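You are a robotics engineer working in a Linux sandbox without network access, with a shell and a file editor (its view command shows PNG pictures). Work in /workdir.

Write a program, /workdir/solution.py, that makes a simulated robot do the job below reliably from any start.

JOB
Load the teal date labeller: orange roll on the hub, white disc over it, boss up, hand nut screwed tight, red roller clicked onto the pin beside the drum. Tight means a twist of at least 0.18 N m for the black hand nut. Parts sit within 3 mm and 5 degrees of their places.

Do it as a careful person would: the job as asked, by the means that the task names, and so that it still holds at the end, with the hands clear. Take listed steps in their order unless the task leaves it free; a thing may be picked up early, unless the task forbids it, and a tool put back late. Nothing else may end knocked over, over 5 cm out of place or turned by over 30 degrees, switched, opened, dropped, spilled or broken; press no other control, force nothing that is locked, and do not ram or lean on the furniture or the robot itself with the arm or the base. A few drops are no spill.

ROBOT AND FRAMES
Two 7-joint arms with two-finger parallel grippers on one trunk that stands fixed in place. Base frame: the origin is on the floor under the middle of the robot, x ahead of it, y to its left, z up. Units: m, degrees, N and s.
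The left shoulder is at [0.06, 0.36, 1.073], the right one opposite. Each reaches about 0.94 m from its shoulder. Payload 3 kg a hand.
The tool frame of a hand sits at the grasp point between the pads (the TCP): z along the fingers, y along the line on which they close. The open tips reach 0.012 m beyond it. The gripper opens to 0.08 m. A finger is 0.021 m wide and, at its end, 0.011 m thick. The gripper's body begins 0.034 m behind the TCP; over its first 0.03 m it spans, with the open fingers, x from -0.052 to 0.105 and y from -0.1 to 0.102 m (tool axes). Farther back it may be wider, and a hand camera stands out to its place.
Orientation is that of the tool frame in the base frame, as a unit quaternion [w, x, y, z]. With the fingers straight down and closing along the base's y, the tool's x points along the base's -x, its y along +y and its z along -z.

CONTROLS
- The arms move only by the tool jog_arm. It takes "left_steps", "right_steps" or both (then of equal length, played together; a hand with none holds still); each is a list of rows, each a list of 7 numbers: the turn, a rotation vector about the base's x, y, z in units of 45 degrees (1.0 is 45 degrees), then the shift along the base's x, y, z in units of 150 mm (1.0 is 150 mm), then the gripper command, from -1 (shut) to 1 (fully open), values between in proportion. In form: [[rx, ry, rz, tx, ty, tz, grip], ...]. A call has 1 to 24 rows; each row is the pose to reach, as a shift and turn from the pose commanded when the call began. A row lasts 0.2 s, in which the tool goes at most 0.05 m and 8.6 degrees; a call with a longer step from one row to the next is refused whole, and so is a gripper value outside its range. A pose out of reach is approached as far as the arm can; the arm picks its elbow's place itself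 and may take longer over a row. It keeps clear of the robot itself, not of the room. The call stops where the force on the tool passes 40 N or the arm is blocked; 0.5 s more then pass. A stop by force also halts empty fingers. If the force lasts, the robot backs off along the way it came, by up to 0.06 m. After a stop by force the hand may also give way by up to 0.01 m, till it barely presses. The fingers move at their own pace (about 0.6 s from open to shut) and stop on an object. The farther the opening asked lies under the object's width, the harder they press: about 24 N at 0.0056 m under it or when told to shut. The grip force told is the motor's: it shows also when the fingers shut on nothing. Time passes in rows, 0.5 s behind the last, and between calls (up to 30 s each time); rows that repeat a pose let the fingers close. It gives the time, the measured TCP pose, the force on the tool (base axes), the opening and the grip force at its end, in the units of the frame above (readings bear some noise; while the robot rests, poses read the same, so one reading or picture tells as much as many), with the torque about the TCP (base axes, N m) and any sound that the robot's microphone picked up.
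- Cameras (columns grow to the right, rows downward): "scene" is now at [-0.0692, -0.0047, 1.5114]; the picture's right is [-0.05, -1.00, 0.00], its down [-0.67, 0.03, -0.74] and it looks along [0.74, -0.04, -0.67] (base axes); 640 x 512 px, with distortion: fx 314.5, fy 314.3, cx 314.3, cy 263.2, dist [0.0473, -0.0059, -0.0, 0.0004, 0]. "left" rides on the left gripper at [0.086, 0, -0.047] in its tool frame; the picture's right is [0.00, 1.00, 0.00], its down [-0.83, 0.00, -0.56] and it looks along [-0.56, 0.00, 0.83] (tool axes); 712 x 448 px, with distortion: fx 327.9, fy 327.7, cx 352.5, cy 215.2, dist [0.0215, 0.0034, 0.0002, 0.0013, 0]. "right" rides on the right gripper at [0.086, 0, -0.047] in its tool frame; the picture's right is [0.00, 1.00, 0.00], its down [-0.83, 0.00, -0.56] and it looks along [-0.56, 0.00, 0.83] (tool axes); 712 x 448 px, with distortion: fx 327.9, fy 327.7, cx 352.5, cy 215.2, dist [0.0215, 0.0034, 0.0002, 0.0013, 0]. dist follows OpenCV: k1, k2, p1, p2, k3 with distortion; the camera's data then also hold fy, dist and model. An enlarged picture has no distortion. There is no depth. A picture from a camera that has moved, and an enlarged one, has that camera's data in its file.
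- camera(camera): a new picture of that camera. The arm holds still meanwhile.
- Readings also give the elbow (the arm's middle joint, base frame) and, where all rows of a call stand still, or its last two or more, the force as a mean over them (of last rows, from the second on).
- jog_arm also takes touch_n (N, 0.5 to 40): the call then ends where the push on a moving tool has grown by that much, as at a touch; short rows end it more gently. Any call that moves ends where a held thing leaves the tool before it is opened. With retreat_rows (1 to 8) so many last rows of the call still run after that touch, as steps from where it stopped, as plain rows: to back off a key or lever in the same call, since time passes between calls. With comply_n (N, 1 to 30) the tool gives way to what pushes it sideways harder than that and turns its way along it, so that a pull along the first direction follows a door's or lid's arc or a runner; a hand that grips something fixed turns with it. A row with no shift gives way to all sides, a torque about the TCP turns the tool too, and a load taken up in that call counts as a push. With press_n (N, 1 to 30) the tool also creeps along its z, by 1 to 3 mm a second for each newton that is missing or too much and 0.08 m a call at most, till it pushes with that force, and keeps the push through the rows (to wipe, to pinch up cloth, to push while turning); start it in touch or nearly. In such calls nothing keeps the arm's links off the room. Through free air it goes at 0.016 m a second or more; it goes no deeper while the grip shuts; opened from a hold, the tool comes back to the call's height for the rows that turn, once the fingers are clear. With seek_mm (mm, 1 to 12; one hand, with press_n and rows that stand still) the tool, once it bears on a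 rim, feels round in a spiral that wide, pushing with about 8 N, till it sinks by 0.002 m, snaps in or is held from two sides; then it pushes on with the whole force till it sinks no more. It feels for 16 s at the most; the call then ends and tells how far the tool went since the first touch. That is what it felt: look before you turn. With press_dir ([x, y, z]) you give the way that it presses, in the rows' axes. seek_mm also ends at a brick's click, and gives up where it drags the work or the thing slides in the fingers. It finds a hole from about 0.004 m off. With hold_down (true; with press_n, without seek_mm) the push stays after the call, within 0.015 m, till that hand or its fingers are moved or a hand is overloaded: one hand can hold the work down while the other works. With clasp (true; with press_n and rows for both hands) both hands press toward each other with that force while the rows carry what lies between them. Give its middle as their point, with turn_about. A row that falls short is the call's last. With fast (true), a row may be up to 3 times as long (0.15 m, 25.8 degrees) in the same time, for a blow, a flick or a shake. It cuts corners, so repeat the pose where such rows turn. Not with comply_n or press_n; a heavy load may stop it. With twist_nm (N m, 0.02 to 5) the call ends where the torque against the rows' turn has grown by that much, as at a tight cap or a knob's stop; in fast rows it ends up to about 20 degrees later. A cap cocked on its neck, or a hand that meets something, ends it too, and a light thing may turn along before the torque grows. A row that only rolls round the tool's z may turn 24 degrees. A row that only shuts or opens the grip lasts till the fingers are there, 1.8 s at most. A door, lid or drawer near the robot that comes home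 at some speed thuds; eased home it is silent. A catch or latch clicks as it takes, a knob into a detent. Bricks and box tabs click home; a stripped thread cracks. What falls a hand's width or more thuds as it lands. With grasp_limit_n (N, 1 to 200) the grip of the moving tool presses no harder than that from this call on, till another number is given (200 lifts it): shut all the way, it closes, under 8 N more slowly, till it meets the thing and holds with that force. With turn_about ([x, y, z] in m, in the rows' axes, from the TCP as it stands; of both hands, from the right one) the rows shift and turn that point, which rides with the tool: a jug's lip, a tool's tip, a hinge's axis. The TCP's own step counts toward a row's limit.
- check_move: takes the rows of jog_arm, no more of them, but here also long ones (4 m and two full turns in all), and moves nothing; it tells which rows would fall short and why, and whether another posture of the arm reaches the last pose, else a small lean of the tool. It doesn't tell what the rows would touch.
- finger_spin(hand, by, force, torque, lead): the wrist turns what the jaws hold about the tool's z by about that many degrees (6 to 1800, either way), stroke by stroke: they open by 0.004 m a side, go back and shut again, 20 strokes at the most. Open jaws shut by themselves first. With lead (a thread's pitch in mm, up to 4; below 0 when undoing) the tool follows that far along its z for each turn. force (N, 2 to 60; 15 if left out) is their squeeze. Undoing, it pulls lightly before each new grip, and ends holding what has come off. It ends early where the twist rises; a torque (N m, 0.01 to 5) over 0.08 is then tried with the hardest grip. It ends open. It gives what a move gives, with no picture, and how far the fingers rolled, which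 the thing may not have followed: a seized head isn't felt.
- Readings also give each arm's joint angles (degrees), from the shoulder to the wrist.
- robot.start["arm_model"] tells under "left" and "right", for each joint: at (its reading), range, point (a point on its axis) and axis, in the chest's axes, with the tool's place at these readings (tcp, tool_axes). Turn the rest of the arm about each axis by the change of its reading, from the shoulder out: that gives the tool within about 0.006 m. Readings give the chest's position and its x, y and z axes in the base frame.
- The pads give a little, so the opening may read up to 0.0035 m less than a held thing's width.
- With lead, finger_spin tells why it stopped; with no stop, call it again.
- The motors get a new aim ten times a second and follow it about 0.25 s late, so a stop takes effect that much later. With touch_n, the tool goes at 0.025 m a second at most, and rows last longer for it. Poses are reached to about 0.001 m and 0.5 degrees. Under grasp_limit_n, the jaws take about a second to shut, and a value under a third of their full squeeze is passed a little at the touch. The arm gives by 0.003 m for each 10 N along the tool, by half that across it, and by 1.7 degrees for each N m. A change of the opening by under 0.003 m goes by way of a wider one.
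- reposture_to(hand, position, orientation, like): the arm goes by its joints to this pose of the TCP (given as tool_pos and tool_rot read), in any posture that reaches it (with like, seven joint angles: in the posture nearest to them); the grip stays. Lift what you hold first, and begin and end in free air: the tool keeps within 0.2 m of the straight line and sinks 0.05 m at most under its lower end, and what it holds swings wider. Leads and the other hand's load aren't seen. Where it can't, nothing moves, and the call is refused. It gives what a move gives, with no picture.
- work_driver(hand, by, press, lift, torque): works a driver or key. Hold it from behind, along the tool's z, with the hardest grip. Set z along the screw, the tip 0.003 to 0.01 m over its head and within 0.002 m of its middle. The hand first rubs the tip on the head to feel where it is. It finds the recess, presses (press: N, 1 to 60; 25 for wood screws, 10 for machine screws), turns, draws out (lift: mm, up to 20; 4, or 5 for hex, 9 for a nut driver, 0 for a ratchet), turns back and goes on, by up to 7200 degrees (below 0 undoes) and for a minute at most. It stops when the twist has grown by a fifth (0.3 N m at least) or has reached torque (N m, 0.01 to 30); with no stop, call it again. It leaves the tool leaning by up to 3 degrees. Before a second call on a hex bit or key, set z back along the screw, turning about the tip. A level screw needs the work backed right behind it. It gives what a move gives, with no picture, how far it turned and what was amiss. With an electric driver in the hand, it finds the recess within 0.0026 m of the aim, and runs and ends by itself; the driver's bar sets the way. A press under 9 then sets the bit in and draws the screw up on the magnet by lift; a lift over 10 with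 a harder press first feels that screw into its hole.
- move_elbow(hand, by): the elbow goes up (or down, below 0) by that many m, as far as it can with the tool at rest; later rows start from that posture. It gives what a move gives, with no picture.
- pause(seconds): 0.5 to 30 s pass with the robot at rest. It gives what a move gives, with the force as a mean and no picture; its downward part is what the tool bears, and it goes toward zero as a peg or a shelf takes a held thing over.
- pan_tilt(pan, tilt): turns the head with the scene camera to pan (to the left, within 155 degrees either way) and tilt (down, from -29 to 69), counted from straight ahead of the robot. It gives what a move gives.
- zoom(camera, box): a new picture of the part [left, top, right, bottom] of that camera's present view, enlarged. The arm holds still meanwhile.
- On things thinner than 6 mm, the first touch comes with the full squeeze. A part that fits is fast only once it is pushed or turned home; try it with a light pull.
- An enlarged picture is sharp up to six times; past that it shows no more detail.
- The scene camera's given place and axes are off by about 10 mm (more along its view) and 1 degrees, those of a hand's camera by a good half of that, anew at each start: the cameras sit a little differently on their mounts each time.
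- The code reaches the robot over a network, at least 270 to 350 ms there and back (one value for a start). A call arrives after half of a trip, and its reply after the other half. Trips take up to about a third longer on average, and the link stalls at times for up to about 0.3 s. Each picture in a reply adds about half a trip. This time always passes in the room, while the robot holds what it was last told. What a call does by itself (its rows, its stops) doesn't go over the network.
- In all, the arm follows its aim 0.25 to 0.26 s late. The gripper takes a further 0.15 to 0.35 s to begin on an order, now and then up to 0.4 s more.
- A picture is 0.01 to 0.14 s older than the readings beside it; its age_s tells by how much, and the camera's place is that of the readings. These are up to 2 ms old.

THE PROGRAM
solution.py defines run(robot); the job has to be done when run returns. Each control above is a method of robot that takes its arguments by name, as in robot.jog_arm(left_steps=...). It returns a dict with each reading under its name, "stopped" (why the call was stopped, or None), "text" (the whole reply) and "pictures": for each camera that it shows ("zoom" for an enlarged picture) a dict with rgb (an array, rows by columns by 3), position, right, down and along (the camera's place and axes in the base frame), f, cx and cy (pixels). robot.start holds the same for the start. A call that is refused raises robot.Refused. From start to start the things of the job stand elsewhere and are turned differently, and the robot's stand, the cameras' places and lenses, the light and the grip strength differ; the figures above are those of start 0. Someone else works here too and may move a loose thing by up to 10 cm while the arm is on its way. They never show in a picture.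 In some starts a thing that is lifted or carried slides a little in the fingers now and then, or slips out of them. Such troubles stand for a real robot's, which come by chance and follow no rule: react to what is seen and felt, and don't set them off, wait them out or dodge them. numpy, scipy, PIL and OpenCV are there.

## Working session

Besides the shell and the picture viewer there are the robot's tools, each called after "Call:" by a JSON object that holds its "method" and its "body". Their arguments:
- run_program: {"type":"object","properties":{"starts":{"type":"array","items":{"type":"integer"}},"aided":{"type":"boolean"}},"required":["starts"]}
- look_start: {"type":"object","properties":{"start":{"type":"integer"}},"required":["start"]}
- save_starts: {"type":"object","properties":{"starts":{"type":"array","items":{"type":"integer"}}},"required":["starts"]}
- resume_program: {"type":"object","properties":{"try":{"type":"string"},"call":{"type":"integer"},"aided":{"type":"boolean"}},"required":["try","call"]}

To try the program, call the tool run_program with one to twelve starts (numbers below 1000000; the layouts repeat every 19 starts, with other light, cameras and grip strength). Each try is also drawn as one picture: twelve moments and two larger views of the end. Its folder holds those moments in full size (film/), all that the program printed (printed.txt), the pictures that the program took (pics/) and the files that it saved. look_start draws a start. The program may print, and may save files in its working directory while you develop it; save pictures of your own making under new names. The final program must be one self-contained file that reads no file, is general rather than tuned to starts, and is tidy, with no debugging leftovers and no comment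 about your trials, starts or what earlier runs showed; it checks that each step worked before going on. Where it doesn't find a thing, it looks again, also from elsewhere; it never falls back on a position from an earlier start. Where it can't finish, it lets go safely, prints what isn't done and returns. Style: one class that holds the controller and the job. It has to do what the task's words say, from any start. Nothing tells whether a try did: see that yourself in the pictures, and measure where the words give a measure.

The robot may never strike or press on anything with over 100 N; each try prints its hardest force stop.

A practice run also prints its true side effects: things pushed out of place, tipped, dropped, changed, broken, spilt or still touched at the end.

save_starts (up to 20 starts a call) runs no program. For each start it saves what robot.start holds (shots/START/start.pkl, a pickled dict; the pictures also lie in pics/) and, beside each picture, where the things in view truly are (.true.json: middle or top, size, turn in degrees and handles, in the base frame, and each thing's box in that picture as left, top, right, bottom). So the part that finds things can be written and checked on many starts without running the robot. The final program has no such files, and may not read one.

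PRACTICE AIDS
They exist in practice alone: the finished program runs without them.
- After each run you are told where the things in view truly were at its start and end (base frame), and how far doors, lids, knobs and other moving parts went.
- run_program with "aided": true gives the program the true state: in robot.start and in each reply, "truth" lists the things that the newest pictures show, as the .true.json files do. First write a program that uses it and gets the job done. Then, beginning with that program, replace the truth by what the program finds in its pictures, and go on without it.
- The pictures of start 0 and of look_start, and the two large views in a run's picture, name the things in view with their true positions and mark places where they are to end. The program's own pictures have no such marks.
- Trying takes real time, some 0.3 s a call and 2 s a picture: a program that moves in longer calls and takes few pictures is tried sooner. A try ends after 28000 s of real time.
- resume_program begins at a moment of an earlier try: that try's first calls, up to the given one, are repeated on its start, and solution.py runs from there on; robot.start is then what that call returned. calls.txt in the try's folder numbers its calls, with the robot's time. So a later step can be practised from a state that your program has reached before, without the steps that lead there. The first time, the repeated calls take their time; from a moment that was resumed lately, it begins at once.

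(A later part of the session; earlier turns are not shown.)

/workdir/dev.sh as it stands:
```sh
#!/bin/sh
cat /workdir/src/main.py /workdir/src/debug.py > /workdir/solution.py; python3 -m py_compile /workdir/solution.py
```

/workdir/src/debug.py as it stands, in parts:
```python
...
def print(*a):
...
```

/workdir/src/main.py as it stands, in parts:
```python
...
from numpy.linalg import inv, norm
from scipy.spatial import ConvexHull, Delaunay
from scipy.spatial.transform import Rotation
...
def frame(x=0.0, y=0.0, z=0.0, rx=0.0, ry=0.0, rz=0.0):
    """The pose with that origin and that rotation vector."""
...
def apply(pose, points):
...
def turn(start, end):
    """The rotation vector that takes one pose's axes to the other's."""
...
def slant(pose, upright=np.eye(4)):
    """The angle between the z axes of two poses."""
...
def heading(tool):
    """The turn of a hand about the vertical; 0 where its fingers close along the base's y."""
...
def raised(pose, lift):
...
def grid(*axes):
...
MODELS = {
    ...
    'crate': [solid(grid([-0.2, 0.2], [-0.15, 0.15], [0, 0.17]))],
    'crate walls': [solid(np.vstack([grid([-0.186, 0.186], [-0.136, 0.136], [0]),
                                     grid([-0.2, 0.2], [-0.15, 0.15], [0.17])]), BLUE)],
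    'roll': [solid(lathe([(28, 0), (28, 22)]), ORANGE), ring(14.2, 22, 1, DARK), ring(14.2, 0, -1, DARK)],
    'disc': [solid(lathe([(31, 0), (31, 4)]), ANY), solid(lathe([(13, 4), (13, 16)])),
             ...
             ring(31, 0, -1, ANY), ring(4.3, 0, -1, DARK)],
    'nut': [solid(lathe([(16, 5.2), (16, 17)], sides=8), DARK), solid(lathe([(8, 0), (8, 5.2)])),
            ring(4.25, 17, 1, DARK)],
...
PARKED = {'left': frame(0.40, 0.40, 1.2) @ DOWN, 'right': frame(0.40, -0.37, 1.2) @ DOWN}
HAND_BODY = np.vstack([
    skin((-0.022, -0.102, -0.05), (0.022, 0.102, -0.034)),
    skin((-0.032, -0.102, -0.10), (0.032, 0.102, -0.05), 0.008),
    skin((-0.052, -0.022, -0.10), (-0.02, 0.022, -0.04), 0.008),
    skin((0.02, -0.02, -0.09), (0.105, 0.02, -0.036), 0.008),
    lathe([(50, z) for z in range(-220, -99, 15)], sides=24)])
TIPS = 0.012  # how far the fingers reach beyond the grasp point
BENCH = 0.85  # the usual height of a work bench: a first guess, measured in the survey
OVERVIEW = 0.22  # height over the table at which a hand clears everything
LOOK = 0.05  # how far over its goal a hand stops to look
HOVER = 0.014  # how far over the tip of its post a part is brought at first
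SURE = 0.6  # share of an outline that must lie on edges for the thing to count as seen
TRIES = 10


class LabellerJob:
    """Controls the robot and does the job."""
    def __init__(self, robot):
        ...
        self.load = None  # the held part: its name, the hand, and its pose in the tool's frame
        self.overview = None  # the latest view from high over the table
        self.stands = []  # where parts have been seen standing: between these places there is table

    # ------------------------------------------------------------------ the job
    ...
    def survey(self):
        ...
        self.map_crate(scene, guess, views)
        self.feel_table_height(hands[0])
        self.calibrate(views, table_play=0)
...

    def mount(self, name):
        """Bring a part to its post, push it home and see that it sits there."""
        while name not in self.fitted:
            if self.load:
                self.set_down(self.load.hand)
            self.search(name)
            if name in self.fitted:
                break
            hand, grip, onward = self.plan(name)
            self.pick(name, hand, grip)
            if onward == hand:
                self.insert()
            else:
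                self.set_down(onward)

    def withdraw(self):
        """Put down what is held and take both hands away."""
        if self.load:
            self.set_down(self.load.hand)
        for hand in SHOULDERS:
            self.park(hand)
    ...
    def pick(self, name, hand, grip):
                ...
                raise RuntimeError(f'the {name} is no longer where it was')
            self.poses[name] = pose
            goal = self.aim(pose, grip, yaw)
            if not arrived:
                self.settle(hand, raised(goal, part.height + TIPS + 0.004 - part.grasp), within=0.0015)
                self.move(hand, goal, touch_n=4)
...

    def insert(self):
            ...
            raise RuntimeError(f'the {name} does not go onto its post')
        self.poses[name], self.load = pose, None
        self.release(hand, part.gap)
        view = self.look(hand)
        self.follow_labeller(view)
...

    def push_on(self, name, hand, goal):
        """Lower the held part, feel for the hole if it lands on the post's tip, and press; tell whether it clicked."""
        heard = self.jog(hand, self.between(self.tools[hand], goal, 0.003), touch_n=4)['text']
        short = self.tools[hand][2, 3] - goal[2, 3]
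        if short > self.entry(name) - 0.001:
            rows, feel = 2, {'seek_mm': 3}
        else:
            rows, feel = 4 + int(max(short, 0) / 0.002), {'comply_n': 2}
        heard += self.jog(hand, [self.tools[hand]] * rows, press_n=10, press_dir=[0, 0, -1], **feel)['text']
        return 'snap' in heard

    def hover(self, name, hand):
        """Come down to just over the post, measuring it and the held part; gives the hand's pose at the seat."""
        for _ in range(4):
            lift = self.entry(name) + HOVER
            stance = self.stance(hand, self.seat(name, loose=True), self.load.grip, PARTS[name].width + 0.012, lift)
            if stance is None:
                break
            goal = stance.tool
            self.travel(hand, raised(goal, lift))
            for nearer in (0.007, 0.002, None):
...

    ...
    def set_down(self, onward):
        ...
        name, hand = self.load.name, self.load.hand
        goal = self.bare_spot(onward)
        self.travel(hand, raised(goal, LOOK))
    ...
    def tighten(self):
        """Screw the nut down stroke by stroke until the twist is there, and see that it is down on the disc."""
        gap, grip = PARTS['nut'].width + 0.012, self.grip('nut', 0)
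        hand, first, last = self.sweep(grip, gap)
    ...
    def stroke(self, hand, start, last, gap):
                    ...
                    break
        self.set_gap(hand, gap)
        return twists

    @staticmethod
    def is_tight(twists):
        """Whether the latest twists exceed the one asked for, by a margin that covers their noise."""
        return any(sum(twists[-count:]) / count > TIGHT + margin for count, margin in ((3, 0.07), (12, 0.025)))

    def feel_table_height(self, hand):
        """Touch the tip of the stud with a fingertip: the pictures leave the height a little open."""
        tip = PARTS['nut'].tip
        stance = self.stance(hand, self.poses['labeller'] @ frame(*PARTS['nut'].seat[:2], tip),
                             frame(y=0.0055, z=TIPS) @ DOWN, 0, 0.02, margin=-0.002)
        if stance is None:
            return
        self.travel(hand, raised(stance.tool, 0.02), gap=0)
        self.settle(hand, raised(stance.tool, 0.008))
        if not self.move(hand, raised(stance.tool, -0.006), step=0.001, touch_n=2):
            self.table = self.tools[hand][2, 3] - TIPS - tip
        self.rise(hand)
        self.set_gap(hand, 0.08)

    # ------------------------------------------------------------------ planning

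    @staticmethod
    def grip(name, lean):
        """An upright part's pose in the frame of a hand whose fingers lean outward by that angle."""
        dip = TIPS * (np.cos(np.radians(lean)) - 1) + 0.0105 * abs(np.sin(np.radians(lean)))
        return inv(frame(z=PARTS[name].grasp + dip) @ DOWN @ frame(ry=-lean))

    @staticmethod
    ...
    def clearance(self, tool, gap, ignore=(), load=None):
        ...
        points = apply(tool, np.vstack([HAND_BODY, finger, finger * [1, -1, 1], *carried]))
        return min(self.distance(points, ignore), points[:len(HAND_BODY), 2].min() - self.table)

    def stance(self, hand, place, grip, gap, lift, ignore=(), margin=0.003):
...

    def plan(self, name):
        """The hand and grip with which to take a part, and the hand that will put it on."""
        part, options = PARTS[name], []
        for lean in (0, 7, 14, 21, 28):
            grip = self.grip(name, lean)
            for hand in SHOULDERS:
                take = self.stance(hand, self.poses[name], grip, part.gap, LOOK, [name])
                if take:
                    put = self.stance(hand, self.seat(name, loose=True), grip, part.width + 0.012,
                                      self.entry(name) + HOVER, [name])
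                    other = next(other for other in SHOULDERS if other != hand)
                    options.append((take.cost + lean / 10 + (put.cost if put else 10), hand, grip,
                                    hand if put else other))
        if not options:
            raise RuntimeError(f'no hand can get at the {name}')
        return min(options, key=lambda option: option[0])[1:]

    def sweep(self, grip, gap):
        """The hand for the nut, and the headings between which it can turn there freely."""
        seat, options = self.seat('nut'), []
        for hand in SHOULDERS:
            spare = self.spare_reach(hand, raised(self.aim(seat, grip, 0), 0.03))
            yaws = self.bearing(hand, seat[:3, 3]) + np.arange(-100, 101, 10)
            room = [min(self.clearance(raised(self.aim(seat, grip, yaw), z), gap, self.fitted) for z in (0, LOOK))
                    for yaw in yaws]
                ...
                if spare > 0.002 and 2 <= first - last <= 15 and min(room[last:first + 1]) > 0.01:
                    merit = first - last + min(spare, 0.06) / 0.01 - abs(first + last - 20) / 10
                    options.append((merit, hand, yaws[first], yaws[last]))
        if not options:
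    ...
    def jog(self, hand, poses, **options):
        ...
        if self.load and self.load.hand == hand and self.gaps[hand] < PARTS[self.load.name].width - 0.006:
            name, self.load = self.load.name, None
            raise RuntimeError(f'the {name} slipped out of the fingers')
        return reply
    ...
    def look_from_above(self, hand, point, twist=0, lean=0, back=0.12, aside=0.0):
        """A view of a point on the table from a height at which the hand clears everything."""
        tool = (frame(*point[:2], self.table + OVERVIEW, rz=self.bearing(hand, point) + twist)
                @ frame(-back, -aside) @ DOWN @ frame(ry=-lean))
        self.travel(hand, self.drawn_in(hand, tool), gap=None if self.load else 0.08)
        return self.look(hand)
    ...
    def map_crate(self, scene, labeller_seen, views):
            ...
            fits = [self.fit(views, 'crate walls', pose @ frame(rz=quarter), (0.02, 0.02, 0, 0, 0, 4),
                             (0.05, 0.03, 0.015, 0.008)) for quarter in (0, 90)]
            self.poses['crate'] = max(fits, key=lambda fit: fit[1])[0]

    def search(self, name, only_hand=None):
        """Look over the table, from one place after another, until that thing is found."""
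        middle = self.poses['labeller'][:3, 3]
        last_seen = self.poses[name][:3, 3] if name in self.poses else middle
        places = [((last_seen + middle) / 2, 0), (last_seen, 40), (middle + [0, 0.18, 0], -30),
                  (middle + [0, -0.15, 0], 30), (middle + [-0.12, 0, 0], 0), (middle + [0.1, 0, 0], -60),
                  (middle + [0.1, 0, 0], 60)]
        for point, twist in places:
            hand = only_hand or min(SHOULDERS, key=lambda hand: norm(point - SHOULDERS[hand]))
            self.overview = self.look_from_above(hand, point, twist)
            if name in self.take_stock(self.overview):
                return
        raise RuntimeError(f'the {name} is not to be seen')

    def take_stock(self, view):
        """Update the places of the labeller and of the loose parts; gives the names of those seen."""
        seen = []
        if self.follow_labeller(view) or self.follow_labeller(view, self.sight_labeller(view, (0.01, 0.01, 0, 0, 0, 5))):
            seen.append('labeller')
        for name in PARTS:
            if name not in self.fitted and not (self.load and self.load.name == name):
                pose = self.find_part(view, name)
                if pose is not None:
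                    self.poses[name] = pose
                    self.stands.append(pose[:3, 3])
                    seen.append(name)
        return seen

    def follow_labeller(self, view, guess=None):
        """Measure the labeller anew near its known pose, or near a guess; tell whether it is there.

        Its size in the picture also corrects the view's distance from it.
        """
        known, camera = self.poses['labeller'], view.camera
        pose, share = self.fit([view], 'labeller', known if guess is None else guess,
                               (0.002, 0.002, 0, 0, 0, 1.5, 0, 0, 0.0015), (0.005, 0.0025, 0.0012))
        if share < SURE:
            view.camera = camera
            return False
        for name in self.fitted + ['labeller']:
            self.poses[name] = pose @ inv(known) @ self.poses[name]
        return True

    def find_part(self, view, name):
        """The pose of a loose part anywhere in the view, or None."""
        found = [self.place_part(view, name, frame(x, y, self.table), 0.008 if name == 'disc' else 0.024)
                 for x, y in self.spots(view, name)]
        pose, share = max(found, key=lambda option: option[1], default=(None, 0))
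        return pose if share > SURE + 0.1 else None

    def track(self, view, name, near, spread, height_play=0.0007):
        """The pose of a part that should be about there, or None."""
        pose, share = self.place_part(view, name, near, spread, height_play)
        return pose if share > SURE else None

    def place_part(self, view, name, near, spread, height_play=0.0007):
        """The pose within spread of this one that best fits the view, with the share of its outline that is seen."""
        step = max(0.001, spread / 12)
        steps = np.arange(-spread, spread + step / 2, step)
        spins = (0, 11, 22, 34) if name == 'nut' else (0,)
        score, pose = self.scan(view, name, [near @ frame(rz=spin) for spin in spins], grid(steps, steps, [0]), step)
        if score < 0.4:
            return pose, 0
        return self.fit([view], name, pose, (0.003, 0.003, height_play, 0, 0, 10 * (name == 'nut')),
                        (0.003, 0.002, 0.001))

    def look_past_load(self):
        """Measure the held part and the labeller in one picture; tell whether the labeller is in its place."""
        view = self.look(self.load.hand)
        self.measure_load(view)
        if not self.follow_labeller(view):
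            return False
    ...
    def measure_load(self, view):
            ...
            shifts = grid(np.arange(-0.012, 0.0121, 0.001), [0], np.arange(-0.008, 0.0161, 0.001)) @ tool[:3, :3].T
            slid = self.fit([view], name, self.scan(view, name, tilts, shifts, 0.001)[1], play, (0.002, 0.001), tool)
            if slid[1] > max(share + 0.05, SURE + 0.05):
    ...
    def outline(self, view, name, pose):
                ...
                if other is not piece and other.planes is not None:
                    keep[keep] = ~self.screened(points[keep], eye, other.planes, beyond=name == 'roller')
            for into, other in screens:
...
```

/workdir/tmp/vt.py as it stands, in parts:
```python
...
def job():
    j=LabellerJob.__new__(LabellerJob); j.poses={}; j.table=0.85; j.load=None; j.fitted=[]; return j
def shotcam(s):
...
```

View /workdir/tmp/m.png

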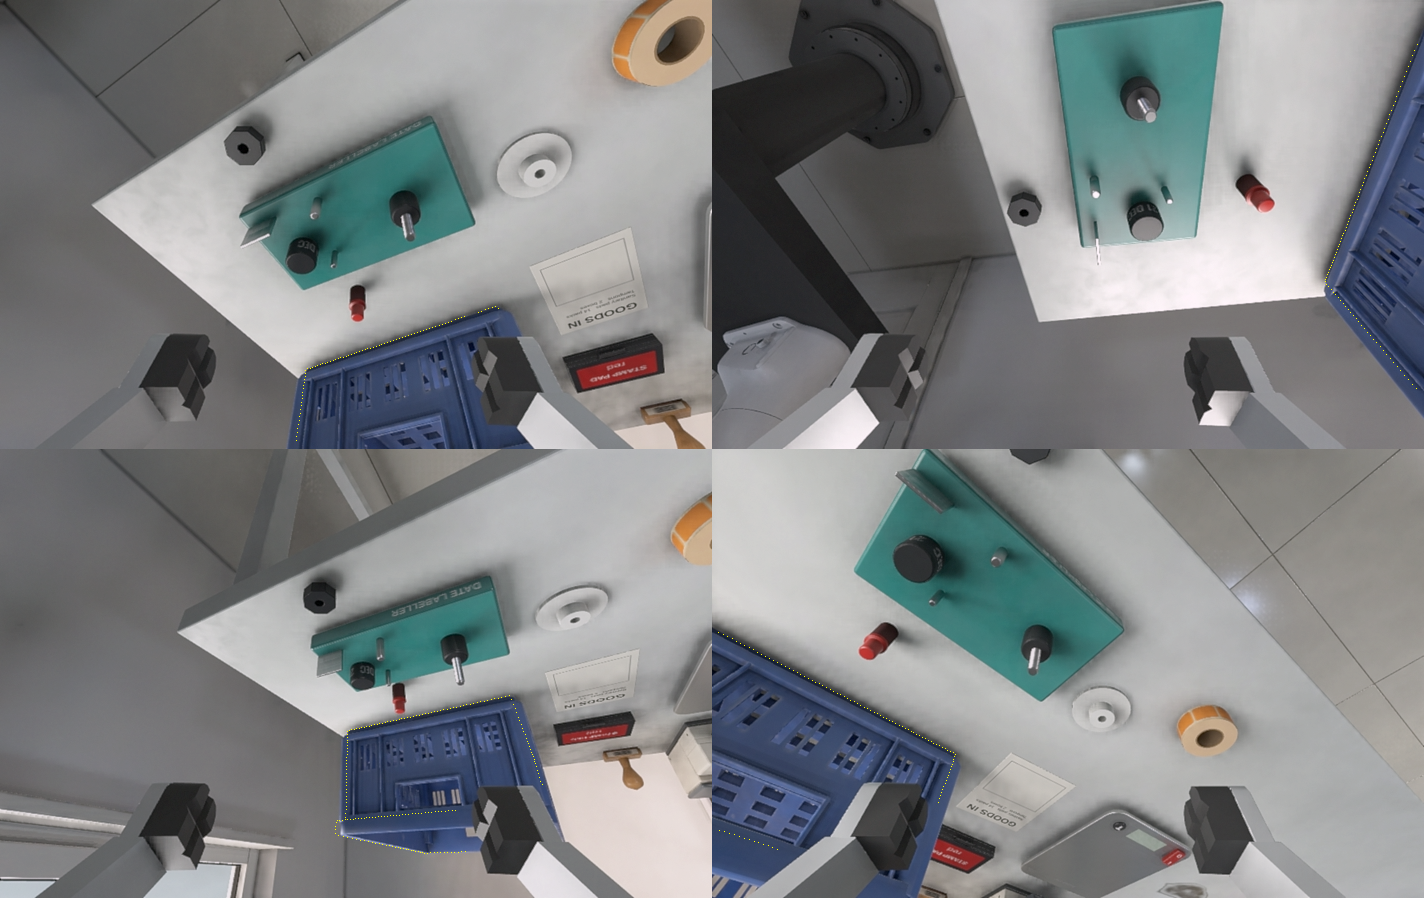

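```bash
cd /workdir && cat > tmp/ed1.py <<'E'
import re
s=open('src/main.py').read()
def rep(old,new,count=1):
    global s
    assert s.count(old)==count,(s.count(old),old)
    s=s.replace(old,new)
def method(name,new):
    """replace a whole method (with its decorator) by new text"""
    global s
    m=re.search(r'(    @staticmethod\n)?    def '+name+r'\(.*?(?=\n    @staticmethod|\n    def |\n    # ---|\n\ndef )',s,re.S)
    assert m,name
    s=s[:m.start()]+new.lstrip('\n')+s[m.end()+(0 if new else 1):]

rep("""    'crate walls': [solid(np.vstack([grid([-0.186, 0.186], [-0.136, 0.136], [0]),
                                     grid([-0.2, 0.2], [-0.15, 0.15], [0.17])]), BLUE)],
""","""    'crate walls': [solid(grid([-0.189, 0.189], [-0.15, 0.15], [0, 0.17]), BLUE)],
""")
rep("solid(lathe([(8, 0), (8, 5.2)])),","solid(lathe([(8, 0), (8, 5.2)]), DARK),")
rep("beyond=name == 'roller'","beyond=name in ('nut', 'roller')")
i=s.index("HAND_BODY = "); j=s.index("TIPS = ")
s=s[:i]+"""HAND_BODY = np.vstack([
    skin((-0.02, -0.101, -0.05), (0.02, 0.101, -0.034)),
    skin((-0.024, -0.102, -0.10), (0.024, 0.102, -0.05), 0.01),
    skin((-0.032, -0.102, -0.15), (0.032, 0.102, -0.10), 0.015),
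    skin((-0.052, -0.018, -0.09), (-0.024, 0.018, -0.042), 0.008),
    skin((0.024, -0.007, -0.10), (0.09, 0.007, -0.062), 0.008),  # the camera's stalk
    apply(frame(0.086, 0, -0.047, ry=-34), skin((-0.013, -0.013, -0.024), (0.013, 0.013, 0.001))),  # the camera
    lathe([(47 if z > -165 else 55, z) for z in range(-260, -99, 16)], sides=24)])  # the wrist
TWISTS = {'left': np.arange(-140, 101, 5), 'right': np.arange(-100, 141, 5)}  # headings off the arm's direction
LEANS = (0, 7, -7, 14, 21, 28, -21, -35, -48)  # outward; any more, and the hand meets the table
"""+s[j:]
rep("LOOK = 0.05 ","LOW_THINGS = 0.02  # height of what else may lie on the table\nCARRY = 0.03  # height over the table at which parts are carried\nLOOK = 0.05 ")
rep("TRIES = 10\n","""TRIES = 10
CELL = 0.002
GROUND = np.dstack(np.meshgrid(np.arange(0.2, 1.1, CELL), np.arange(-0.6, 0.6, CELL), [0.0]))  # the map's cells
""")
rep("""        self.overview = None  # the latest view from high over the table
        self.stands = []  # where parts have been seen standing: between these places there is table
""","""        self.upset = {}  # the parts that may lie any way up, and where each left the fingers
        self.tried = []  # the poses in which a hand has gone for a part
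        self.bare = np.zeros(GROUND.shape[:2], np.uint8)  # the cells in which the table has been seen bare
""")
method('mount','''
    def mount(self, name):
        """Bring a part to its post and see that it sits there.

        A part that cannot be taken there in one go is first set down in a handier way.
        """
        for _ in range(6):
            if self.load:
                self.set_down()
            self.search(name)
            if name == 'roller' or not self.seated(name, self.poses[name]):
                plan = self.plan(name)
                self.pick(name, plan.hand, plan.tool)
                if not plan.direct:
                    continue
                self.insert()
            self.fitted.append(name)
            return
        raise RuntimeError(f'the {name} cannot be got hold of in the right way')
''')
rep("            self.set_down(self.load.hand)\n","            self.set_down()\n")
method('pick','''
    def pick(self, name, hand, goal):
        """Take a part with the hand at about that pose, and lift it."""
        part, planned, expected = PARTS[name], goal, self.poses[name]
        self.tried.append(goal)
        self.travel(hand, raised(goal, LOOK), gap=part.gap)
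        for arrived in (False, True):
            pose = self.track(self.look(hand), name, self.poses[name], 0.012 - 0.006 * arrived)
            if pose is None:
                self.rise(hand)
                raise RuntimeError(f'the {name} is no longer where it was')
            self.poses[name] = pose
            goal = frame(*pose[:3, 3] - expected[:3, 3]) @ planned
            if not arrived:
                self.settle(hand, raised(goal, 0.018), within=0.0015)
                self.move(hand, goal, touch_n=4)
        if self.tools[hand][2, 3] > goal[2, 3] + 0.003:
            self.rise(hand)
            raise RuntimeError(f'the fingers met something beside the {name}')
        self.settle(hand, goal)
        if abs(self.set_gap(hand, 0) - part.width) > 0.005:
            self.release(hand, part.gap)
            raise RuntimeError(f'the fingers missed the {name}')
        self.load = Record(name=name, hand=hand, grip=self.squared(inv(self.tools[hand]) @ self.poses.pop(name)))
        if not self.move(hand, raised(goal, CARRY + pose[2, 3] - self.table), step=0.012, touch_n=10):
            self.let_go()
            raise RuntimeError(f'the {name} does not come up')
''')
rep("""        self.poses[name], self.load = pose, None
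        self.release(hand, part.gap)
        view = self.look(hand)""","""        self.let_go()
        view = self.look(hand)""")
rep("""        self.poses[name] = pose
        self.fitted.append(name)

    def push_on""","""        self.poses[name] = pose

    def push_on""")
method('push_on','''
    def push_on(self, name, hand, goal):
        """Lower the held part and press it home, feeling for the hole if it stays on the post's tip.

        Tells whether it clicked.
        """
        heard = self.jog(hand, self.between(self.tools[hand], goal, 0.003), touch_n=4)['text']
        rows = 6 + int(np.clip((self.tools[hand][2, 3] - goal[2, 3]) / 0.002, 0, 18))
        heard += self.jog(hand, [self.tools[hand]] * rows, press_n=10, press_dir=[0, 0, -1], comply_n=2)['text']
        if self.tools[hand][2, 3] - goal[2, 3] > self.entry(name) - 0.0015:
            heard += self.jog(hand, [self.tools[hand]] * 2, press_n=10, press_dir=[0, 0, -1], seek_mm=3)['text']
        return 'snap' in heard
''')
rep("""            lift = self.entry(name) + HOVER
            stance = self.stance(hand, self.seat(name, loose=True), self.load.grip, PARTS[name].width + 0.012, lift)
""","""            stance = self.stance_at_seat(name, hand, self.load.grip)
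""")
rep("self.travel(hand, raised(goal, lift))","self.travel(hand, raised(goal, self.entry(name) + HOVER))")
method('set_down','''
    def set_down(self):
        """Put the held part on a bare piece of the table, as near to upright as the hand can."""
        hand, goal = self.load.hand, self.bare_spot()
        self.travel(hand, raised(goal, CARRY))
        if self.move(hand, raised(goal, -0.02), step=0.005, touch_n=3):
            self.bare[norm(GROUND[..., :2] - goal[:2, 3], axis=-1) < 0.05] = 0
            self.rise(hand)
            raise RuntimeError('there is no table under the hand')
        self.let_go()

    def let_go(self):
        """Open the fingers on the held part and lift the hand off it."""
        load, self.load = self.load, None
        self.poses[load.name] = self.tools[load.hand] @ load.grip
        self.upset[load.name] = self.poses[load.name][:3, 3]
        self.release(load.hand, PARTS[load.name].gap)
''')
rep("gap, grip = PARTS['nut'].width + 0.012, self.grip('nut', 0)","gap, grip = PARTS['nut'].width + 0.012, self.plain_grip('nut')")
method('feel_table_height','''
    def feel_table_height(self, hand):
        """Touch the tip of the stud with a fingertip: the pictures leave the height a little open."""
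        tip = PARTS['nut'].tip
        for _ in range(3):
            stud = self.poses['labeller'] @ frame(*PARTS['nut'].seat[:2], tip)
            stance = self.stance(hand, self.aims(hand, stud, frame(y=0.0055, z=TIPS) @ DOWN), 0, 0.02, margin=-0.002)
            if stance is None:
                return
            self.travel(hand, raised(stance.tool, 0.02), gap=0)
            self.settle(hand, raised(stance.tool, 0.008))
            touched = not self.move(hand, raised(stance.tool, -0.006), step=0.001, touch_n=2)
            height = self.tools[hand][2, 3] - TIPS - tip
            self.rise(hand)
            self.set_gap(hand, 0.08)
            if touched and self.follow_labeller(self.look(hand)):
                self.table = height
                return
            self.search('labeller', hand)
''')
method('grip','''
    @staticmethod
    def plain_grip(name):
        """A part's pose in the frame of a hand that holds it straight from above."""
        return inv(frame(z=PARTS[name].grasp) @ DOWN)

    @staticmethod
    def squared(grip):
        """How a part lies in the hand once the closing fingers have centred it and set it square to them."""
        grip = frame(0, 0, 0, *np.cross([0, 1, 0], grip[:3, 2]) * np.degrees(grip[1, 2])) @ grip
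        return frame(y=-grip[1, 3]) @ grip

    @staticmethod
    def upright_lean(grip):
        """The lean of the hand at which a part in this grip is upright."""
        return np.degrees(np.arctan2(-grip[0, 2], -grip[2, 2]))

    @staticmethod
    def leaning(yaw, lean):
        """The axes of a hand with that heading whose fingers lean outward by that angle."""
        return frame(rz=yaw) @ DOWN @ frame(ry=-lean)

    @staticmethod
    def dip(lean):
        """How far under the grasp point the lowest corner of a leaning finger is."""
        return TIPS * np.cos(np.radians(lean)) + 0.0105 * abs(np.sin(np.radians(lean)))
''')
rep('''    @staticmethod
    def spare_reach(''','''    @staticmethod
    def nearest_hand(point):
        return min(SHOULDERS, key=lambda hand: norm(point - SHOULDERS[hand]))

    def headings(self, hand, point):
        """The headings that a hand can take at a point."""
        yaws = self.bearing(hand, point) + TWISTS[hand]
        return yaws[abs(yaws) < 170]

    def aims(self, hand, place, grip):
        """A hand's poses, at all its headings, in which its part is upright at the place."""
        return [self.aim(place, grip, yaw) for yaw in self.headings(hand, place[:3, 3])]

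    def grasps(self, name, hand, lean, shift):
        """A hand's poses in which it can close on a loose part with that lean, shifted inward by that much."""
        pose, tools = self.poses[name], []
        for yaw in self.headings(hand, pose[:3, 3]):
            tool = self.leaning(yaw, lean)
            angle = slant(tool @ DOWN, pose)
            if abs(tool[:3, 1] @ pose[:3, 2]) < 0.1 and angle < max(slant(pose), abs(lean)) + 10:
                on_axis = apply(pose, [0, 0, PARTS[name].grasp - TIPS + self.dip(angle)])
                tool[:3, 3] = on_axis - shift * frame(rz=yaw)[:3, 0]
                tools.append(raised(tool, max(self.table + 0.0015 + self.dip(lean) - tool[2, 3], 0)))
        return tools

    @staticmethod
    def spare_reach(''')
rep("""        return min(self.distance(points, ignore), points[:len(HAND_BODY), 2].min() - self.table)
""","""        body = points[:len(HAND_BODY)]
        unknown = 1 - self.sample(self.bare, (body[None, :, :2] - GROUND[0, 0, :2]) / CELL)[0]
        return min(self.distance(points, ignore), (body[:, 2] - LOW_THINGS * unknown).min() - self.table)
""")
method('stance','''
    def stance(self, hand, tools, gap, lift, ignore=(), margin=0.002):
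        """The best of these poses for a hand that comes down from lift above: that pose and its cost, or None."""
        options = []
        for tool in tools:
            spare = min(self.spare_reach(hand, raised(tool, z)) for z in (0, lift))
            if spare > 0.002:
                twist = heading(tool) - self.bearing(hand, tool[:3, 3])
                failures = sum(norm(tool[:3, 3] - old[:3, 3]) < 0.008 and norm(turn(old, tool)) < 15 for old in self.tried)
                options.append(Record(tool=tool, cost=abs(twist) / 150 + max(0.03 - spare, 0) / 0.03 + 2 * failures))
        best = None
        for option in sorted(options, key=lambda option: option.cost):
            if best and best.cost < option.cost:
                break
            room = self.clearance(option.tool, gap, ignore)
            if room > margin:
                room = min(room, *(self.clearance(raised(option.tool, z), gap, ignore) for z in (lift / 2, lift)))
                option.cost += (max(0.02 - room, 0) / 0.01) ** 2
                if room > margin and (best is None or option.cost < best.cost):
                    best = option
        return best

    def stance_at_seat(self, name, hand, grip):
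        """The best stance in which a hand can put a part on that it holds in this grip, or None."""
        tools = self.aims(hand, self.seat(name, loose=True), grip) if -22 < self.upright_lean(grip) < 30 else []
        return self.stance(hand, tools, PARTS[name].width + 0.012, self.entry(name) + HOVER, [name])
''')
method('plan','''
    def plan(self, name):
        """The hand that takes a part, its pose for that, and whether it can put the part on directly."""
        pose, options = self.poses[name], []
        if name == 'disc' and slant(pose) > 70:
            raise RuntimeError('the disc lies with its boss down')
        for shift, lean, hand in itertools.product((0, 0.005, -0.005), LEANS, SHOULDERS):
            least = abs(shift) / 0.005 + max(abs(lean) - slant(pose), 0) / 10
            if any(option.cost < least for option in options):
                continue
            take = self.stance(hand, self.grasps(name, hand, lean, shift), PARTS[name].gap, LOOK, [name])
            if take:
                grip = self.squared(inv(take.tool) @ pose)
                put, needed = self.stance_at_seat(name, hand, grip), self.upright_lean(grip)
                tilt_left = abs(needed - np.clip(needed, min(LEANS), max(LEANS)))
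                cost = take.cost + abs(shift) / 0.005 + abs(needed) / 10 + (put.cost if put else 10 + tilt_left / 5)
                options.append(Record(hand=hand, tool=take.tool, direct=bool(put), cost=cost))
        if not options:
            raise RuntimeError(f'no hand can get at the {name}')
        return min(options, key=lambda option: option.cost)
''')
rep("""            yaws = self.bearing(hand, seat[:3, 3]) + np.arange(-100, 101, 10)
""","""            yaws = self.headings(hand, seat[:3, 3])[::2]
""")
rep("""                    merit = first - last + min(spare, 0.06) / 0.01 - abs(first + last - 20) / 10
""","""                    twist = (yaws[first] + yaws[last]) / 2 - self.bearing(hand, seat[:3, 3])
                    merit = first - last + min(spare, 0.06) / 0.01 - abs(twist) / 50
""")
method('bare_spot','''
    def bare_spot(self):
        """The pose in which the hand sets its part down, if possible where it is easy to take again."""
        name, hand, gap = self.load.name, self.load.hand, PARTS[self.load.name].gap
        taker = self.nearest_hand(self.seat(name)[:3, 3])
        room = cv2.distanceTransform(self.bare, cv2.DIST_L2, 3) * CELL
        places = GROUND[::12, ::12][room[::12, ::12] > 0.035] + [0, 0, self.table]
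        places = [frame(*place) for place in places[np.argsort(norm(places - self.tools[hand][:3, 3], axis=1))]
                  if self.distance(place + lathe([(r, 10) for r in range(4, 41, 6)])) > 0.003]
        needed = self.upright_lean(self.load.grip)
        utmost = np.clip(needed, min(LEANS), max(LEANS))
        for (lean, choosy), place in itertools.product(((utmost, True), (utmost, False), (0, False)), places):
            points = apply(self.leaning(0, lean) @ self.load.grip, np.vstack([piece.points for piece in MODELS[name]]))
            foot = frame(*points.mean(0)[:2], min(points[:, 2].min(), -self.dip(lean)))
            tools = self.aims(hand, place, inv(self.leaning(0, lean)) @ foot)
            if choosy and abs(needed - lean) > 20:  # it will still lie over, and be taken with the opposite lean
                again = [raised(place, 0.017) @ self.leaning(heading(tool), min(LEANS) + max(LEANS) - lean) for tool in tools]
                tools = [tool for tool, take in zip(tools, again) if self.stance(hand, [take], gap, LOOK)]
            elif choosy:
                take = self.stance(taker, self.aims(taker, place, self.plain_grip(name)), gap, LOOK)
                tools = tools if take and take.cost < 1 else []
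            stance = self.stance(hand, tools, gap, LOOK)
            if stance:
                return stance.tool
        raise RuntimeError(f'there is no free place for the {name}')
''')
rep("""            name, self.load = self.load.name, None
            raise RuntimeError(f'the {name} slipped out of the fingers')""","""            name = self.load.name
            self.let_go()
            del self.poses[name]
            raise RuntimeError(f'the {name} slipped out of the fingers')""")
rep("""            self.set_gap(hand, gap)
        self.follow_route(hand, goal)
""","""            self.set_gap(hand, gap)
        if self.load and self.load.hand == hand:
            self.carry_low(hand, goal)
        self.follow_route(hand, goal)

    def carry_low(self, hand, goal):
        \"\"\"Take the load toward a pose without lifting it, for as long as the way is free.\"\"\"
        start = self.tools[hand]
        way = list(itertools.takewhile(
            lambda pose: self.spare_reach(hand, pose) > 0.008 and self.clearance(pose, self.gaps[hand], load=self.load) > 0.025,
            self.between(start, frame(*goal[:2, 3] - start[:2, 3]) @ start, 0.01)))
        if len(way) > 1 and not self.move(hand, way[-1], step=0.02):
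            raise RuntimeError('the hand was stopped on its way')
""")
rep("""        tool = (frame(*point[:2], self.table + OVERVIEW, rz=self.bearing(hand, point) + twist)
                @ frame(-back, -aside) @ DOWN @ frame(ry=-lean))
""","""        tool = (frame(*point[:2], self.table + OVERVIEW, rz=self.bearing(hand, point) + twist)
                @ frame(-back, -aside) @ self.leaning(0, lean))
""")
rep("(0.05, 0.03, 0.015, 0.008))","(0.05, 0.03, 0.015, 0.008, 0.004))")
method('search','''
    def search(self, name, only_hand=None):
        """Look over the table, from one place after another, until that thing is found."""
        middle = self.poses['labeller'][:3, 3]
        last_seen = self.poses[name][:3, 3] if name in self.poses else self.upset.get(name, middle)
        places = [((last_seen + middle) / 2, 0), (last_seen, 50), (last_seen, -50), (middle + [0, 0.18, 0], -30),
                  (middle + [0, 0.18, 0], 30), (middle + [-0.12, 0, 0], 0), (middle + [0, -0.15, 0], -30),
                  (middle + [0, -0.15, 0], 30), (middle + [0.1, 0, 0], -70), (middle + [0.1, 0, 0], 70)]
        views = []
        for point, twist in places:
            views.append(self.look_from_above(only_hand or self.nearest_hand(point), point, twist))
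            if name in self.take_stock(views[-1]):
                return
            pose = self.find_upset(views[-3:], name) if name in PARTS and len(views) >= 3 else None
            if pose is not None:
                self.poses[name], self.upset[name] = pose, pose[:3, 3]
                return
        raise RuntimeError(f'the {name} is not to be seen')
''')
method('take_stock','''
    def take_stock(self, view):
        """Update the places of the labeller and of the parts that stand on the table; gives the names of those seen."""
        seen = []
        if self.follow_labeller(view) or self.follow_labeller(view, self.sight_labeller(view, (0.01, 0.01, 0, 0, 0, 5))):
            seen.append('labeller')
        for name in PARTS:
            if name not in [*self.fitted, *self.upset, self.load and self.load.name]:
                pose = self.find_part(view, name)
                if pose is not None:
                    self.poses[name] = pose
                    seen.append(name)
        self.map_table(view)
        return seen

    def map_table(self, view):
        """Add to the map the smooth, light surface that reaches in between the things of the job."""
        top = cv2.GaussianBlur(self.top_view(view, 0), (0, 0), 1.2)
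        smooth = (cv2.morphologyEx(top, cv2.MORPH_GRADIENT, np.ones((3, 3))).max(2) < 0.05) & (top.min(2) > 0.4)
        regions = cv2.connectedComponents(cv2.erode(smooth.astype(np.uint8), None), connectivity=4)[1]
        corners = np.vstack([apply(self.poses['labeller'], MODELS['labeller'][0].points),
                             *(pose[:3, 3] for name, pose in self.poses.items() if name in PARTS)])
        sure = cv2.fillConvexPoly(self.bare.copy(), cv2.convexHull(
            ((corners[:, :2] - GROUND[0, 0, :2]) / CELL).astype(np.int32)), 1)
        overlaps = np.bincount(regions[(sure > 0) & (regions > 0)], minlength=1)
        if overlaps.max() > 300:
            self.bare[regions == overlaps.argmax()] = 1
''')
method('find_part','''
    def find_part(self, view, name):
        """The pose of a part that stands on the table anywhere in the view, or None."""
        found = [self.place_part(view, name, frame(x, y, self.table), 0.008 if name == 'disc' else 0.024)
                 for x, y, _ in self.spots([view], name, [PARTS[name].spot[2]])[:16]]
        pose, share = max(found, key=lambda option: option[1], default=(None, 0))
        return pose if share > SURE + 0.1 else None

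    def find_upset(self, views, name):
        """The pose of a part that may lie any way up, on the table or on the labeller, or None."""
        tilts = [frame(rz=yaw) @ frame(ry=tilt) @ frame(z=-PARTS[name].spot[2]) for tilt in range(0, 181, 18)
                 for yaw in np.arange(0, 360, 22 / max(np.sin(np.radians(tilt)), 0.01))]
        steps = np.arange(-0.009, 0.01, 0.003)
        rough = [self.scan(views, name, [frame(*place) @ tilt], grid(steps, steps, steps), 0.003)
                 for place in self.spots(views, name, np.arange(0.01, 0.085, 0.008))[:4] for tilt in tilts]
        starts = [pose for _, pose in sorted(rough, key=lambda option: -option[0])[:10]]
        starts += [self.find_part(view, name) for view in views] + [self.seat(name, loose=True)]
        best, best_share = None, SURE
        for start in (start for start in starts if start is not None):
            pose, share = self.fit(views, name, start, (0.004, 0.004, 0.004, 15, 15, 15), (0.005, 0.003, 0.002, 0.001))
            points = apply(pose, np.vstack([piece.points for piece in MODELS[name]]))
            height = points[:, 2].min() - self.table
            if share > best_share and height > -0.0025 and min(height, self.distance(points, [name])) < 0.0025:
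                best, best_share = pose, share
        if best is not None and name == 'roll' and slant(best) > 90:  # its two faces are alike
            return best @ frame(z=PARTS[name].height, rx=180)
        return best
''')
rep("self.scan(view, name, [near @","self.scan([view], name, [near @")
rep("self.scan(view, name, tilts,","self.scan([view], name, tilts,")
method('spots','''
    def top_view(self, view, height):
        """The view laid out on the map's cells, as if all that it shows were at that height over the table."""
        return self.sample(view.rgb, self.project(view, apply(inv(view.camera), GROUND + [0, 0, self.table + height])))

    def spots(self, views, name, heights):
        """Points round the labeller, at these heights, that stand out in the views the way this part does; best first."""
        contrast, radius, _ = PARTS[name].spot
        stand_out = np.zeros((len(heights), *GROUND.shape[:2]))
        for view, (level, height) in itertools.product(views, enumerate(heights)):
            top = cv2.GaussianBlur(self.top_view(view, height) @ contrast, (0, 0), radius / CELL / 2)
            around = [np.roll(top, (round(x), round(y)), (0, 1)) for x, y, _ in lathe([(2000 * radius, 0)], sides=12) / CELL]
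            stand_out[level] += np.sqrt(np.maximum(top - np.sort(around, axis=0)[-4], 0)) / len(views)
        best = stand_out.max(0) * (abs(GROUND - self.poses['labeller'][:3, 3])[..., :2].max(2) < 0.42)
        peaks = (best == cv2.dilate(best, np.ones((9, 9)))) & (best > 0.22)
        points = np.c_[GROUND[peaks][:, :2], self.table + np.array(heights)[stand_out.argmax(0)[peaks]]]
        return points[np.argsort(-best[peaks])]
''')
method('scan','''
    def scan(self, views, name, poses, shifts, step):
        """The best of these poses, each moved by each of the shifts, with how well edges follow it."""
        best, faint = (-1.0, poses[0]), 0.015 if name == 'disc' else 0.06
        for pose in poses:
            scores = np.zeros(len(shifts))
            for view in views:
                points, normals, contrast = (part[::2] for part in self.outline(view, name, pose))
                if len(points) >= 8:
                    pixels = self.project(view, apply(inv(view.camera), apply(pose, points) + shifts[:, None]))
                    drop, sideways = self.steps(view, pixels, normals, contrast, 0.6 * step * self.scale(view, poses[0]))
                    scores += (np.maximum(drop - sideways, 0) / np.sqrt(drop ** 2 + sideways ** 2 + faint ** 2)).mean(1)
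            if scores.max() / len(views) > best[0]:
                best = (scores.max() / len(views), frame(*shifts[scores.argmax()]) @ pose)
        return best
''')
rep("from scipy.spatial import ConvexHull, Delaunay","from scipy.spatial import ConvexHull")
open('src/main.py','w').write(s)
E
cp src/main_v1.py src/main.py && python3 tmp/ed1.py && python3 -c "
import sys; sys.path.insert(0,'src')
from main import *
J=LabellerJob
print(len(HAND_BODY),GROUND.shape)
for l in (-48,0,28): print(J.upright_lean(inv(J.leaning(30,l))))
g=frame(0.001,0.002,0.02,rx=6)@DOWN; print(J.squared(g).round(4))
g=frame(0.001,0.002,0.02,rz=6)@frame(ry=90); print(J.squared(g).round(4))
" && sed -i 's/j.fitted=\[\]; return j/j.fitted=[]; j.upset={}; j.tried=[]; j.bare=np.zeros(GROUND.shape[:2],np.uint8); return j/' tmp/vt.py; wc -l src/main.py
```

```text
2204 (600, 451, 3)
-48.0
7.016709298534876e-15
28.00000000000001
[[-1.00e+00  0.00e+00  0.00e+00  1.00e-03]
 [ 0.00e+00  1.00e+00  8.00e-04  0.00e+00]
 [-0.00e+00  8.00e-04 -1.00e+00  1.97e-02]
 [ 0.00e+00  0.00e+00  0.00e+00  1.00e+00]]
[[ 0.0e+00 -8.0e-04  1.0e+00  1.2e-03]
 [ 0.0e+00  1.0e+00  8.0e-04  0.0e+00]
 [-1.0e+00  0.0e+00  0.0e+00  2.0e-02]
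 [ 0.0e+00  0.0e+00  0.0e+00  1.0e+00]]
1162 src/main.py
```

```bash
cd /workdir && cat > tmp/pl.py <<'E'
import sys; sys.path.insert(0,'tmp')
from vt import *
import json,glob
CR={0:[1.025,-0.095],1:[0.975,-0.195],2:[1.025,-0.045],3:[1.075,-0.045],4:[1.025,-0.095],5:[1.125,-0.145],6:[1.025,-0.145],7:[0.975,0.005],8:[1.075,-0.045],9:[1.075,0.005],10:[0.925,-0.145],11:[1.125,-0.045],12:[1.075,0.005],13:[1.025,-0.095],14:[1.025,-0.095],15:[0.975,-0.195],16:[1.075,-0.045],17:[1.076,-0.045],18:[1.125,-0.095]}
N={'labeller':'date labeller','roll':'orange label roll','disc':'white guide disc','nut':'black hand nut','roller':'red ink roller'}
def layout(i):
    ts={}
    for f in glob.glob(f'shots/{i}/pics/*.true.json'):
        d=json.load(open(f)); d=d if isinstance(d,list) else d['things']
        for t in d: ts[t['name']]=t
    j=job(); cx,cy=CR[i]
    for k,n in N.items(): j.poses[k]=frame(*ts[n]['centre'][:2],0.85,rz=ts[n]['yaw'] if k=='labeller' else 0)
    j.poses['crate']=frame(cx,cy,0.85)
    X,Y=GROUND[...,0],GROUND[...,1]
    j.tab=(X>cx-0.52)&(Y>cy-0.15)&(Y<cy+0.55)&~((X>cx-0.24)&(Y>cy+0.31))&~((X>cx-0.22)&(Y<cy+0.31))
    j.tools={h:PARKED[h].copy() for h in PARKED}
    return j
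def setbare(j):
    loc=apply(inv(j.poses['labeller']),GROUND)
    j.bare=(j.tab&~((abs(loc[...,0])<0.107)&(abs(loc[...,1])<0.067))).astype(np.uint8)
def shove(j,rng,gapmin):
    name=rng.choice(['labeller']*4+list(PARTS))
    for _ in range(200):
        a=rng.uniform(0,2*np.pi); d=rng.uniform(0.05,0.1); old=j.poses[name]
        p=frame(d*np.cos(a),d*np.sin(a))@old@frame(rz=rng.uniform(-7,7))
        lo,hi=MODELS[name][0].points.min(0),MODELS[name][0].points.max(0)
        pts=apply(p,skin((*lo[:2],0.003),(*hi[:2],0.0031)) if name=='labeller' else MODELS[name][0].points*[1,1,0]+[0,0,0.003])
        ij=((pts[:,:2]-GROUND[0,0,:2])/CELL).astype(int); cx=j.poses['crate'][0,3]
        if (j.tab[ij[:,1],ij[:,0]]|((pts[:,0]>cx-0.23)&(abs(pts[:,1]-j.poses['crate'][1,3]-0.08)<0.23))).all() and j.distance(pts,[name])>gapmin:
            j.poses[name]=p; return name,(round(d*np.cos(a),3),round(d*np.sin(a),3))
def sim(j):
    out=[]
    for name in PARTS:
        try:
            for k in range(4):
                p=j.plan(name); grip=j.squared(inv(p.tool)@j.poses[name]); L=j.upright_lean(grip)
                if abs(L)>1 or not p.direct or abs(grip[0,3])>0.002: out.append(f'{name}:{p.hand[0]} L{L:.0f} x{grip[0,3]*1000:.0f} c{p.cost:.1f}'+('' if p.direct else ' RELAY'))
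                if p.direct: break
                j.poses.pop(name); j.load=Record(name=name,hand=p.hand,grip=grip); j.tools[p.hand]=p.tool
                t=j.bare_spot(); j.load=None; q=t@grip; j.poses[name]=frame(*q[:2,3],0.85)
            else: raise RuntimeError('cycle '+name)
        except RuntimeError as e: out.append('FAIL '+str(e)); j.load=None
        j.poses[name]=j.seat(name); j.fitted.append(name)
        if name=='nut':
            try:
                h,a,b=j.sweep(j.plain_grip('nut'),0.044)
                if a-b<100: out.append(f'sweep {a-b:.0f}')
            except RuntimeError as e: out.append('FAIL '+str(e))
    return out
if __name__=='__main__':
    a,b=int(sys.argv[1]),int(sys.argv[2])
    for n in range(a,b):
        j=layout(n%19); mv=shove(j,np.random.default_rng(n),0.004) if n>=19 else None; setbare(j); t=time.time(); o=sim(j)
        if o: print(n,n%19,mv and (str(mv[0]),*map(float,mv[1])),o,'%.1fs'%(time.time()-t),flush=True)
E
export OMP_NUM_THREADS=1 OPENBLAS_NUM_THREADS=1; (timeout 500 python3 tmp/pl.py 0 95 > tmp/pl_a.txt &  timeout 500 python3 tmp/pl.py 95 190 > tmp/pl_b.txt; wait); head -45 tmp/pl_a.txt; grep -h FAIL tmp/pl_a.txt tmp/pl_b.txt; tail -1 tmp/pl_b.txt
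```

```text
1 1 None ['roller:r L28 x20 c5.3'] 17.7s
3 3 None ['roller:l L21 x15 c4.0'] 12.3s
5 5 None ['roll:r L7 x3 c2.9', 'disc:r L28 x10 c6.4', 'nut:r L7 x2 c1.5', 'sweep 70'] 6.8s
6 6 None ['roller:r L14 x10 c4.3'] 20.8s
9 9 None ['roller:r L7 x5 c2.0'] 12.3s
10 10 None ['disc:l L14 x5 c4.8'] 16.2s
11 11 None ['roll:l L7 x3 c2.9'] 10.2s
13 13 None ['roller:r L28 x20 c4.1'] 12.6s
15 15 None ['roller:r L14 x10 c2.4'] 16.1s
17 17 None ['disc:l L7 x2 c4.3'] 9.0s
18 18 None ['roller:r L7 x5 c2.1'] 10.1s
22 3 ('nut', 0.017, 0.052) ['nut:r L7 x2 c2.1', 'roller:l L21 x15 c4.0'] 18.0s
23 4 ('labeller', 0.091, 0.007) ['sweep 80'] 12.5s
24 5 ('labeller', -0.065, 0.044) ['disc:l L14 x5 c4.0'] 9.0s
25 6 ('roll', 0.061, 0.0) ['roller:r L14 x10 c4.3'] 21.5s
26 7 ('nut', 0.005, 0.053) ['nut:r L7 x2 c2.2'] 15.0s
28 9 ('disc', 0.066, -0.058) ['roller:r L7 x5 c2.0'] 13.5s
29 10 ('roller', -0.076, -0.003) ['disc:l L14 x5 c4.8'] 17.7s
30 11 ('labeller', 0.054, 0.044) ['roll:l L7 x3 c3.5', 'disc:l L7 x2 c3.3', 'nut:l L7 x2 c2.1', 'FAIL no hand has room to turn the nut', 'roller:r L7 x5 c1.6'] 6.3s
34 15 ('labeller', 0.043, -0.045) ['roller:r L14 x10 c2.9'] 15.6s
35 16 ('labeller', 0.022, -0.054) ['roller:r L7 x5 c1.9'] 10.3s
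36 17 ('labeller', 0.044, -0.044) ['disc:l L7 x2 c4.7'] 8.4s
30 11 ('labeller', 0.054, 0.044) ['roll:l L7 x3 c3.5', 'disc:l L7 x2 c3.3', 'nut:l L7 x2 c2.1', 'FAIL no hand has room to turn the nut', 'roller:r L7 x5 c1.6'] 6.3s
125 11 ('labeller', 0.072, 0.053) ['roll:l L14 x5 c3.7', 'disc:l L14 x5 c3.5', 'nut:l L14 x4 c2.6', 'FAIL no hand has room to turn the nut', 'roller:r L14 x10 c2.1'] 5.5s
131 17 ('labeller', -0.039, 0.049) ['disc:l L14 x5 c3.4'] 10.5s
```

```bash
cd /workdir && export OMP_NUM_THREADS=1 OPENBLAS_NUM_THREADS=1; python3 -c "
import sys; sys.path.insert(0,'tmp')
from pl import *
import cProfile,pstats
print({n:[len(p.planes) for p in MODELS[n] if p.planes is not None] for n in MODELS})
j=layout(6); setbare(j)
cProfile.run('sim(j)','/tmp/p'); pstats.Stats('/tmp/p').sort_stats('cumtime').print_stats(14)
" | cut -c1-150 | grep -v '^$'; nproc; uptime
```

```text
{'labeller': [122, 194, 50, 194, 98, 97, 6], 'crate': [6], 'crate walls': [6], 'roll': [50], 'disc': [50, 50], 'nut': [10, 50], 'roller': [50, 50, 194
Mon Dec 21 13:02:40 2026    /tmp/p
         8253197 function calls (8253099 primitive calls) in 23.578 seconds
   Ordered by: cumulative time
   List reduced from 149 to 14 due to restriction <14>
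   ncalls  tottime  percall  cumtime  percall filename:lineno(function)
        1    0.000    0.000   23.578   23.578 {built-in method builtins.exec}
        1    0.000    0.000   23.578   23.578 <string>:1(<module>)
        1    0.000    0.000   23.578   23.578 /workdir/tmp/pl.py:31(sim)
        4    0.006    0.001   23.432    5.858 /workdir/src/main.py:565(plan)
      185    0.072    0.000   22.856    0.124 /workdir/src/main.py:539(stance)
    12419    0.637    0.000   22.202    0.002 /workdir/src/main.py:529(clearance)
    12419    6.828    0.001   17.892    0.001 /workdir/src/main.py:518(distance)
       69    0.001    0.000   17.203    0.249 /workdir/src/main.py:560(stance_at_seat)
    10167    0.018    0.000   12.350    0.001 /workdir/src/main.py:554(<genexpr>)
   948354    7.741    0.000    7.741    0.000 {method 'reduce' of 'numpy.ufunc' objects}
   174768    0.090    0.000    5.741    0.000 {method 'all' of 'numpy.ndarray' objects}
    12419    0.163    0.000    2.833    0.000 /workdir/src/main.py:54(skin)
   110391    2.198    0.000    2.221    0.000 /workdir/src/main.py:27(apply)
1
 13:02:40 up  3:27,  0 users,  load average: 0.83, 1.34, 0.87
```

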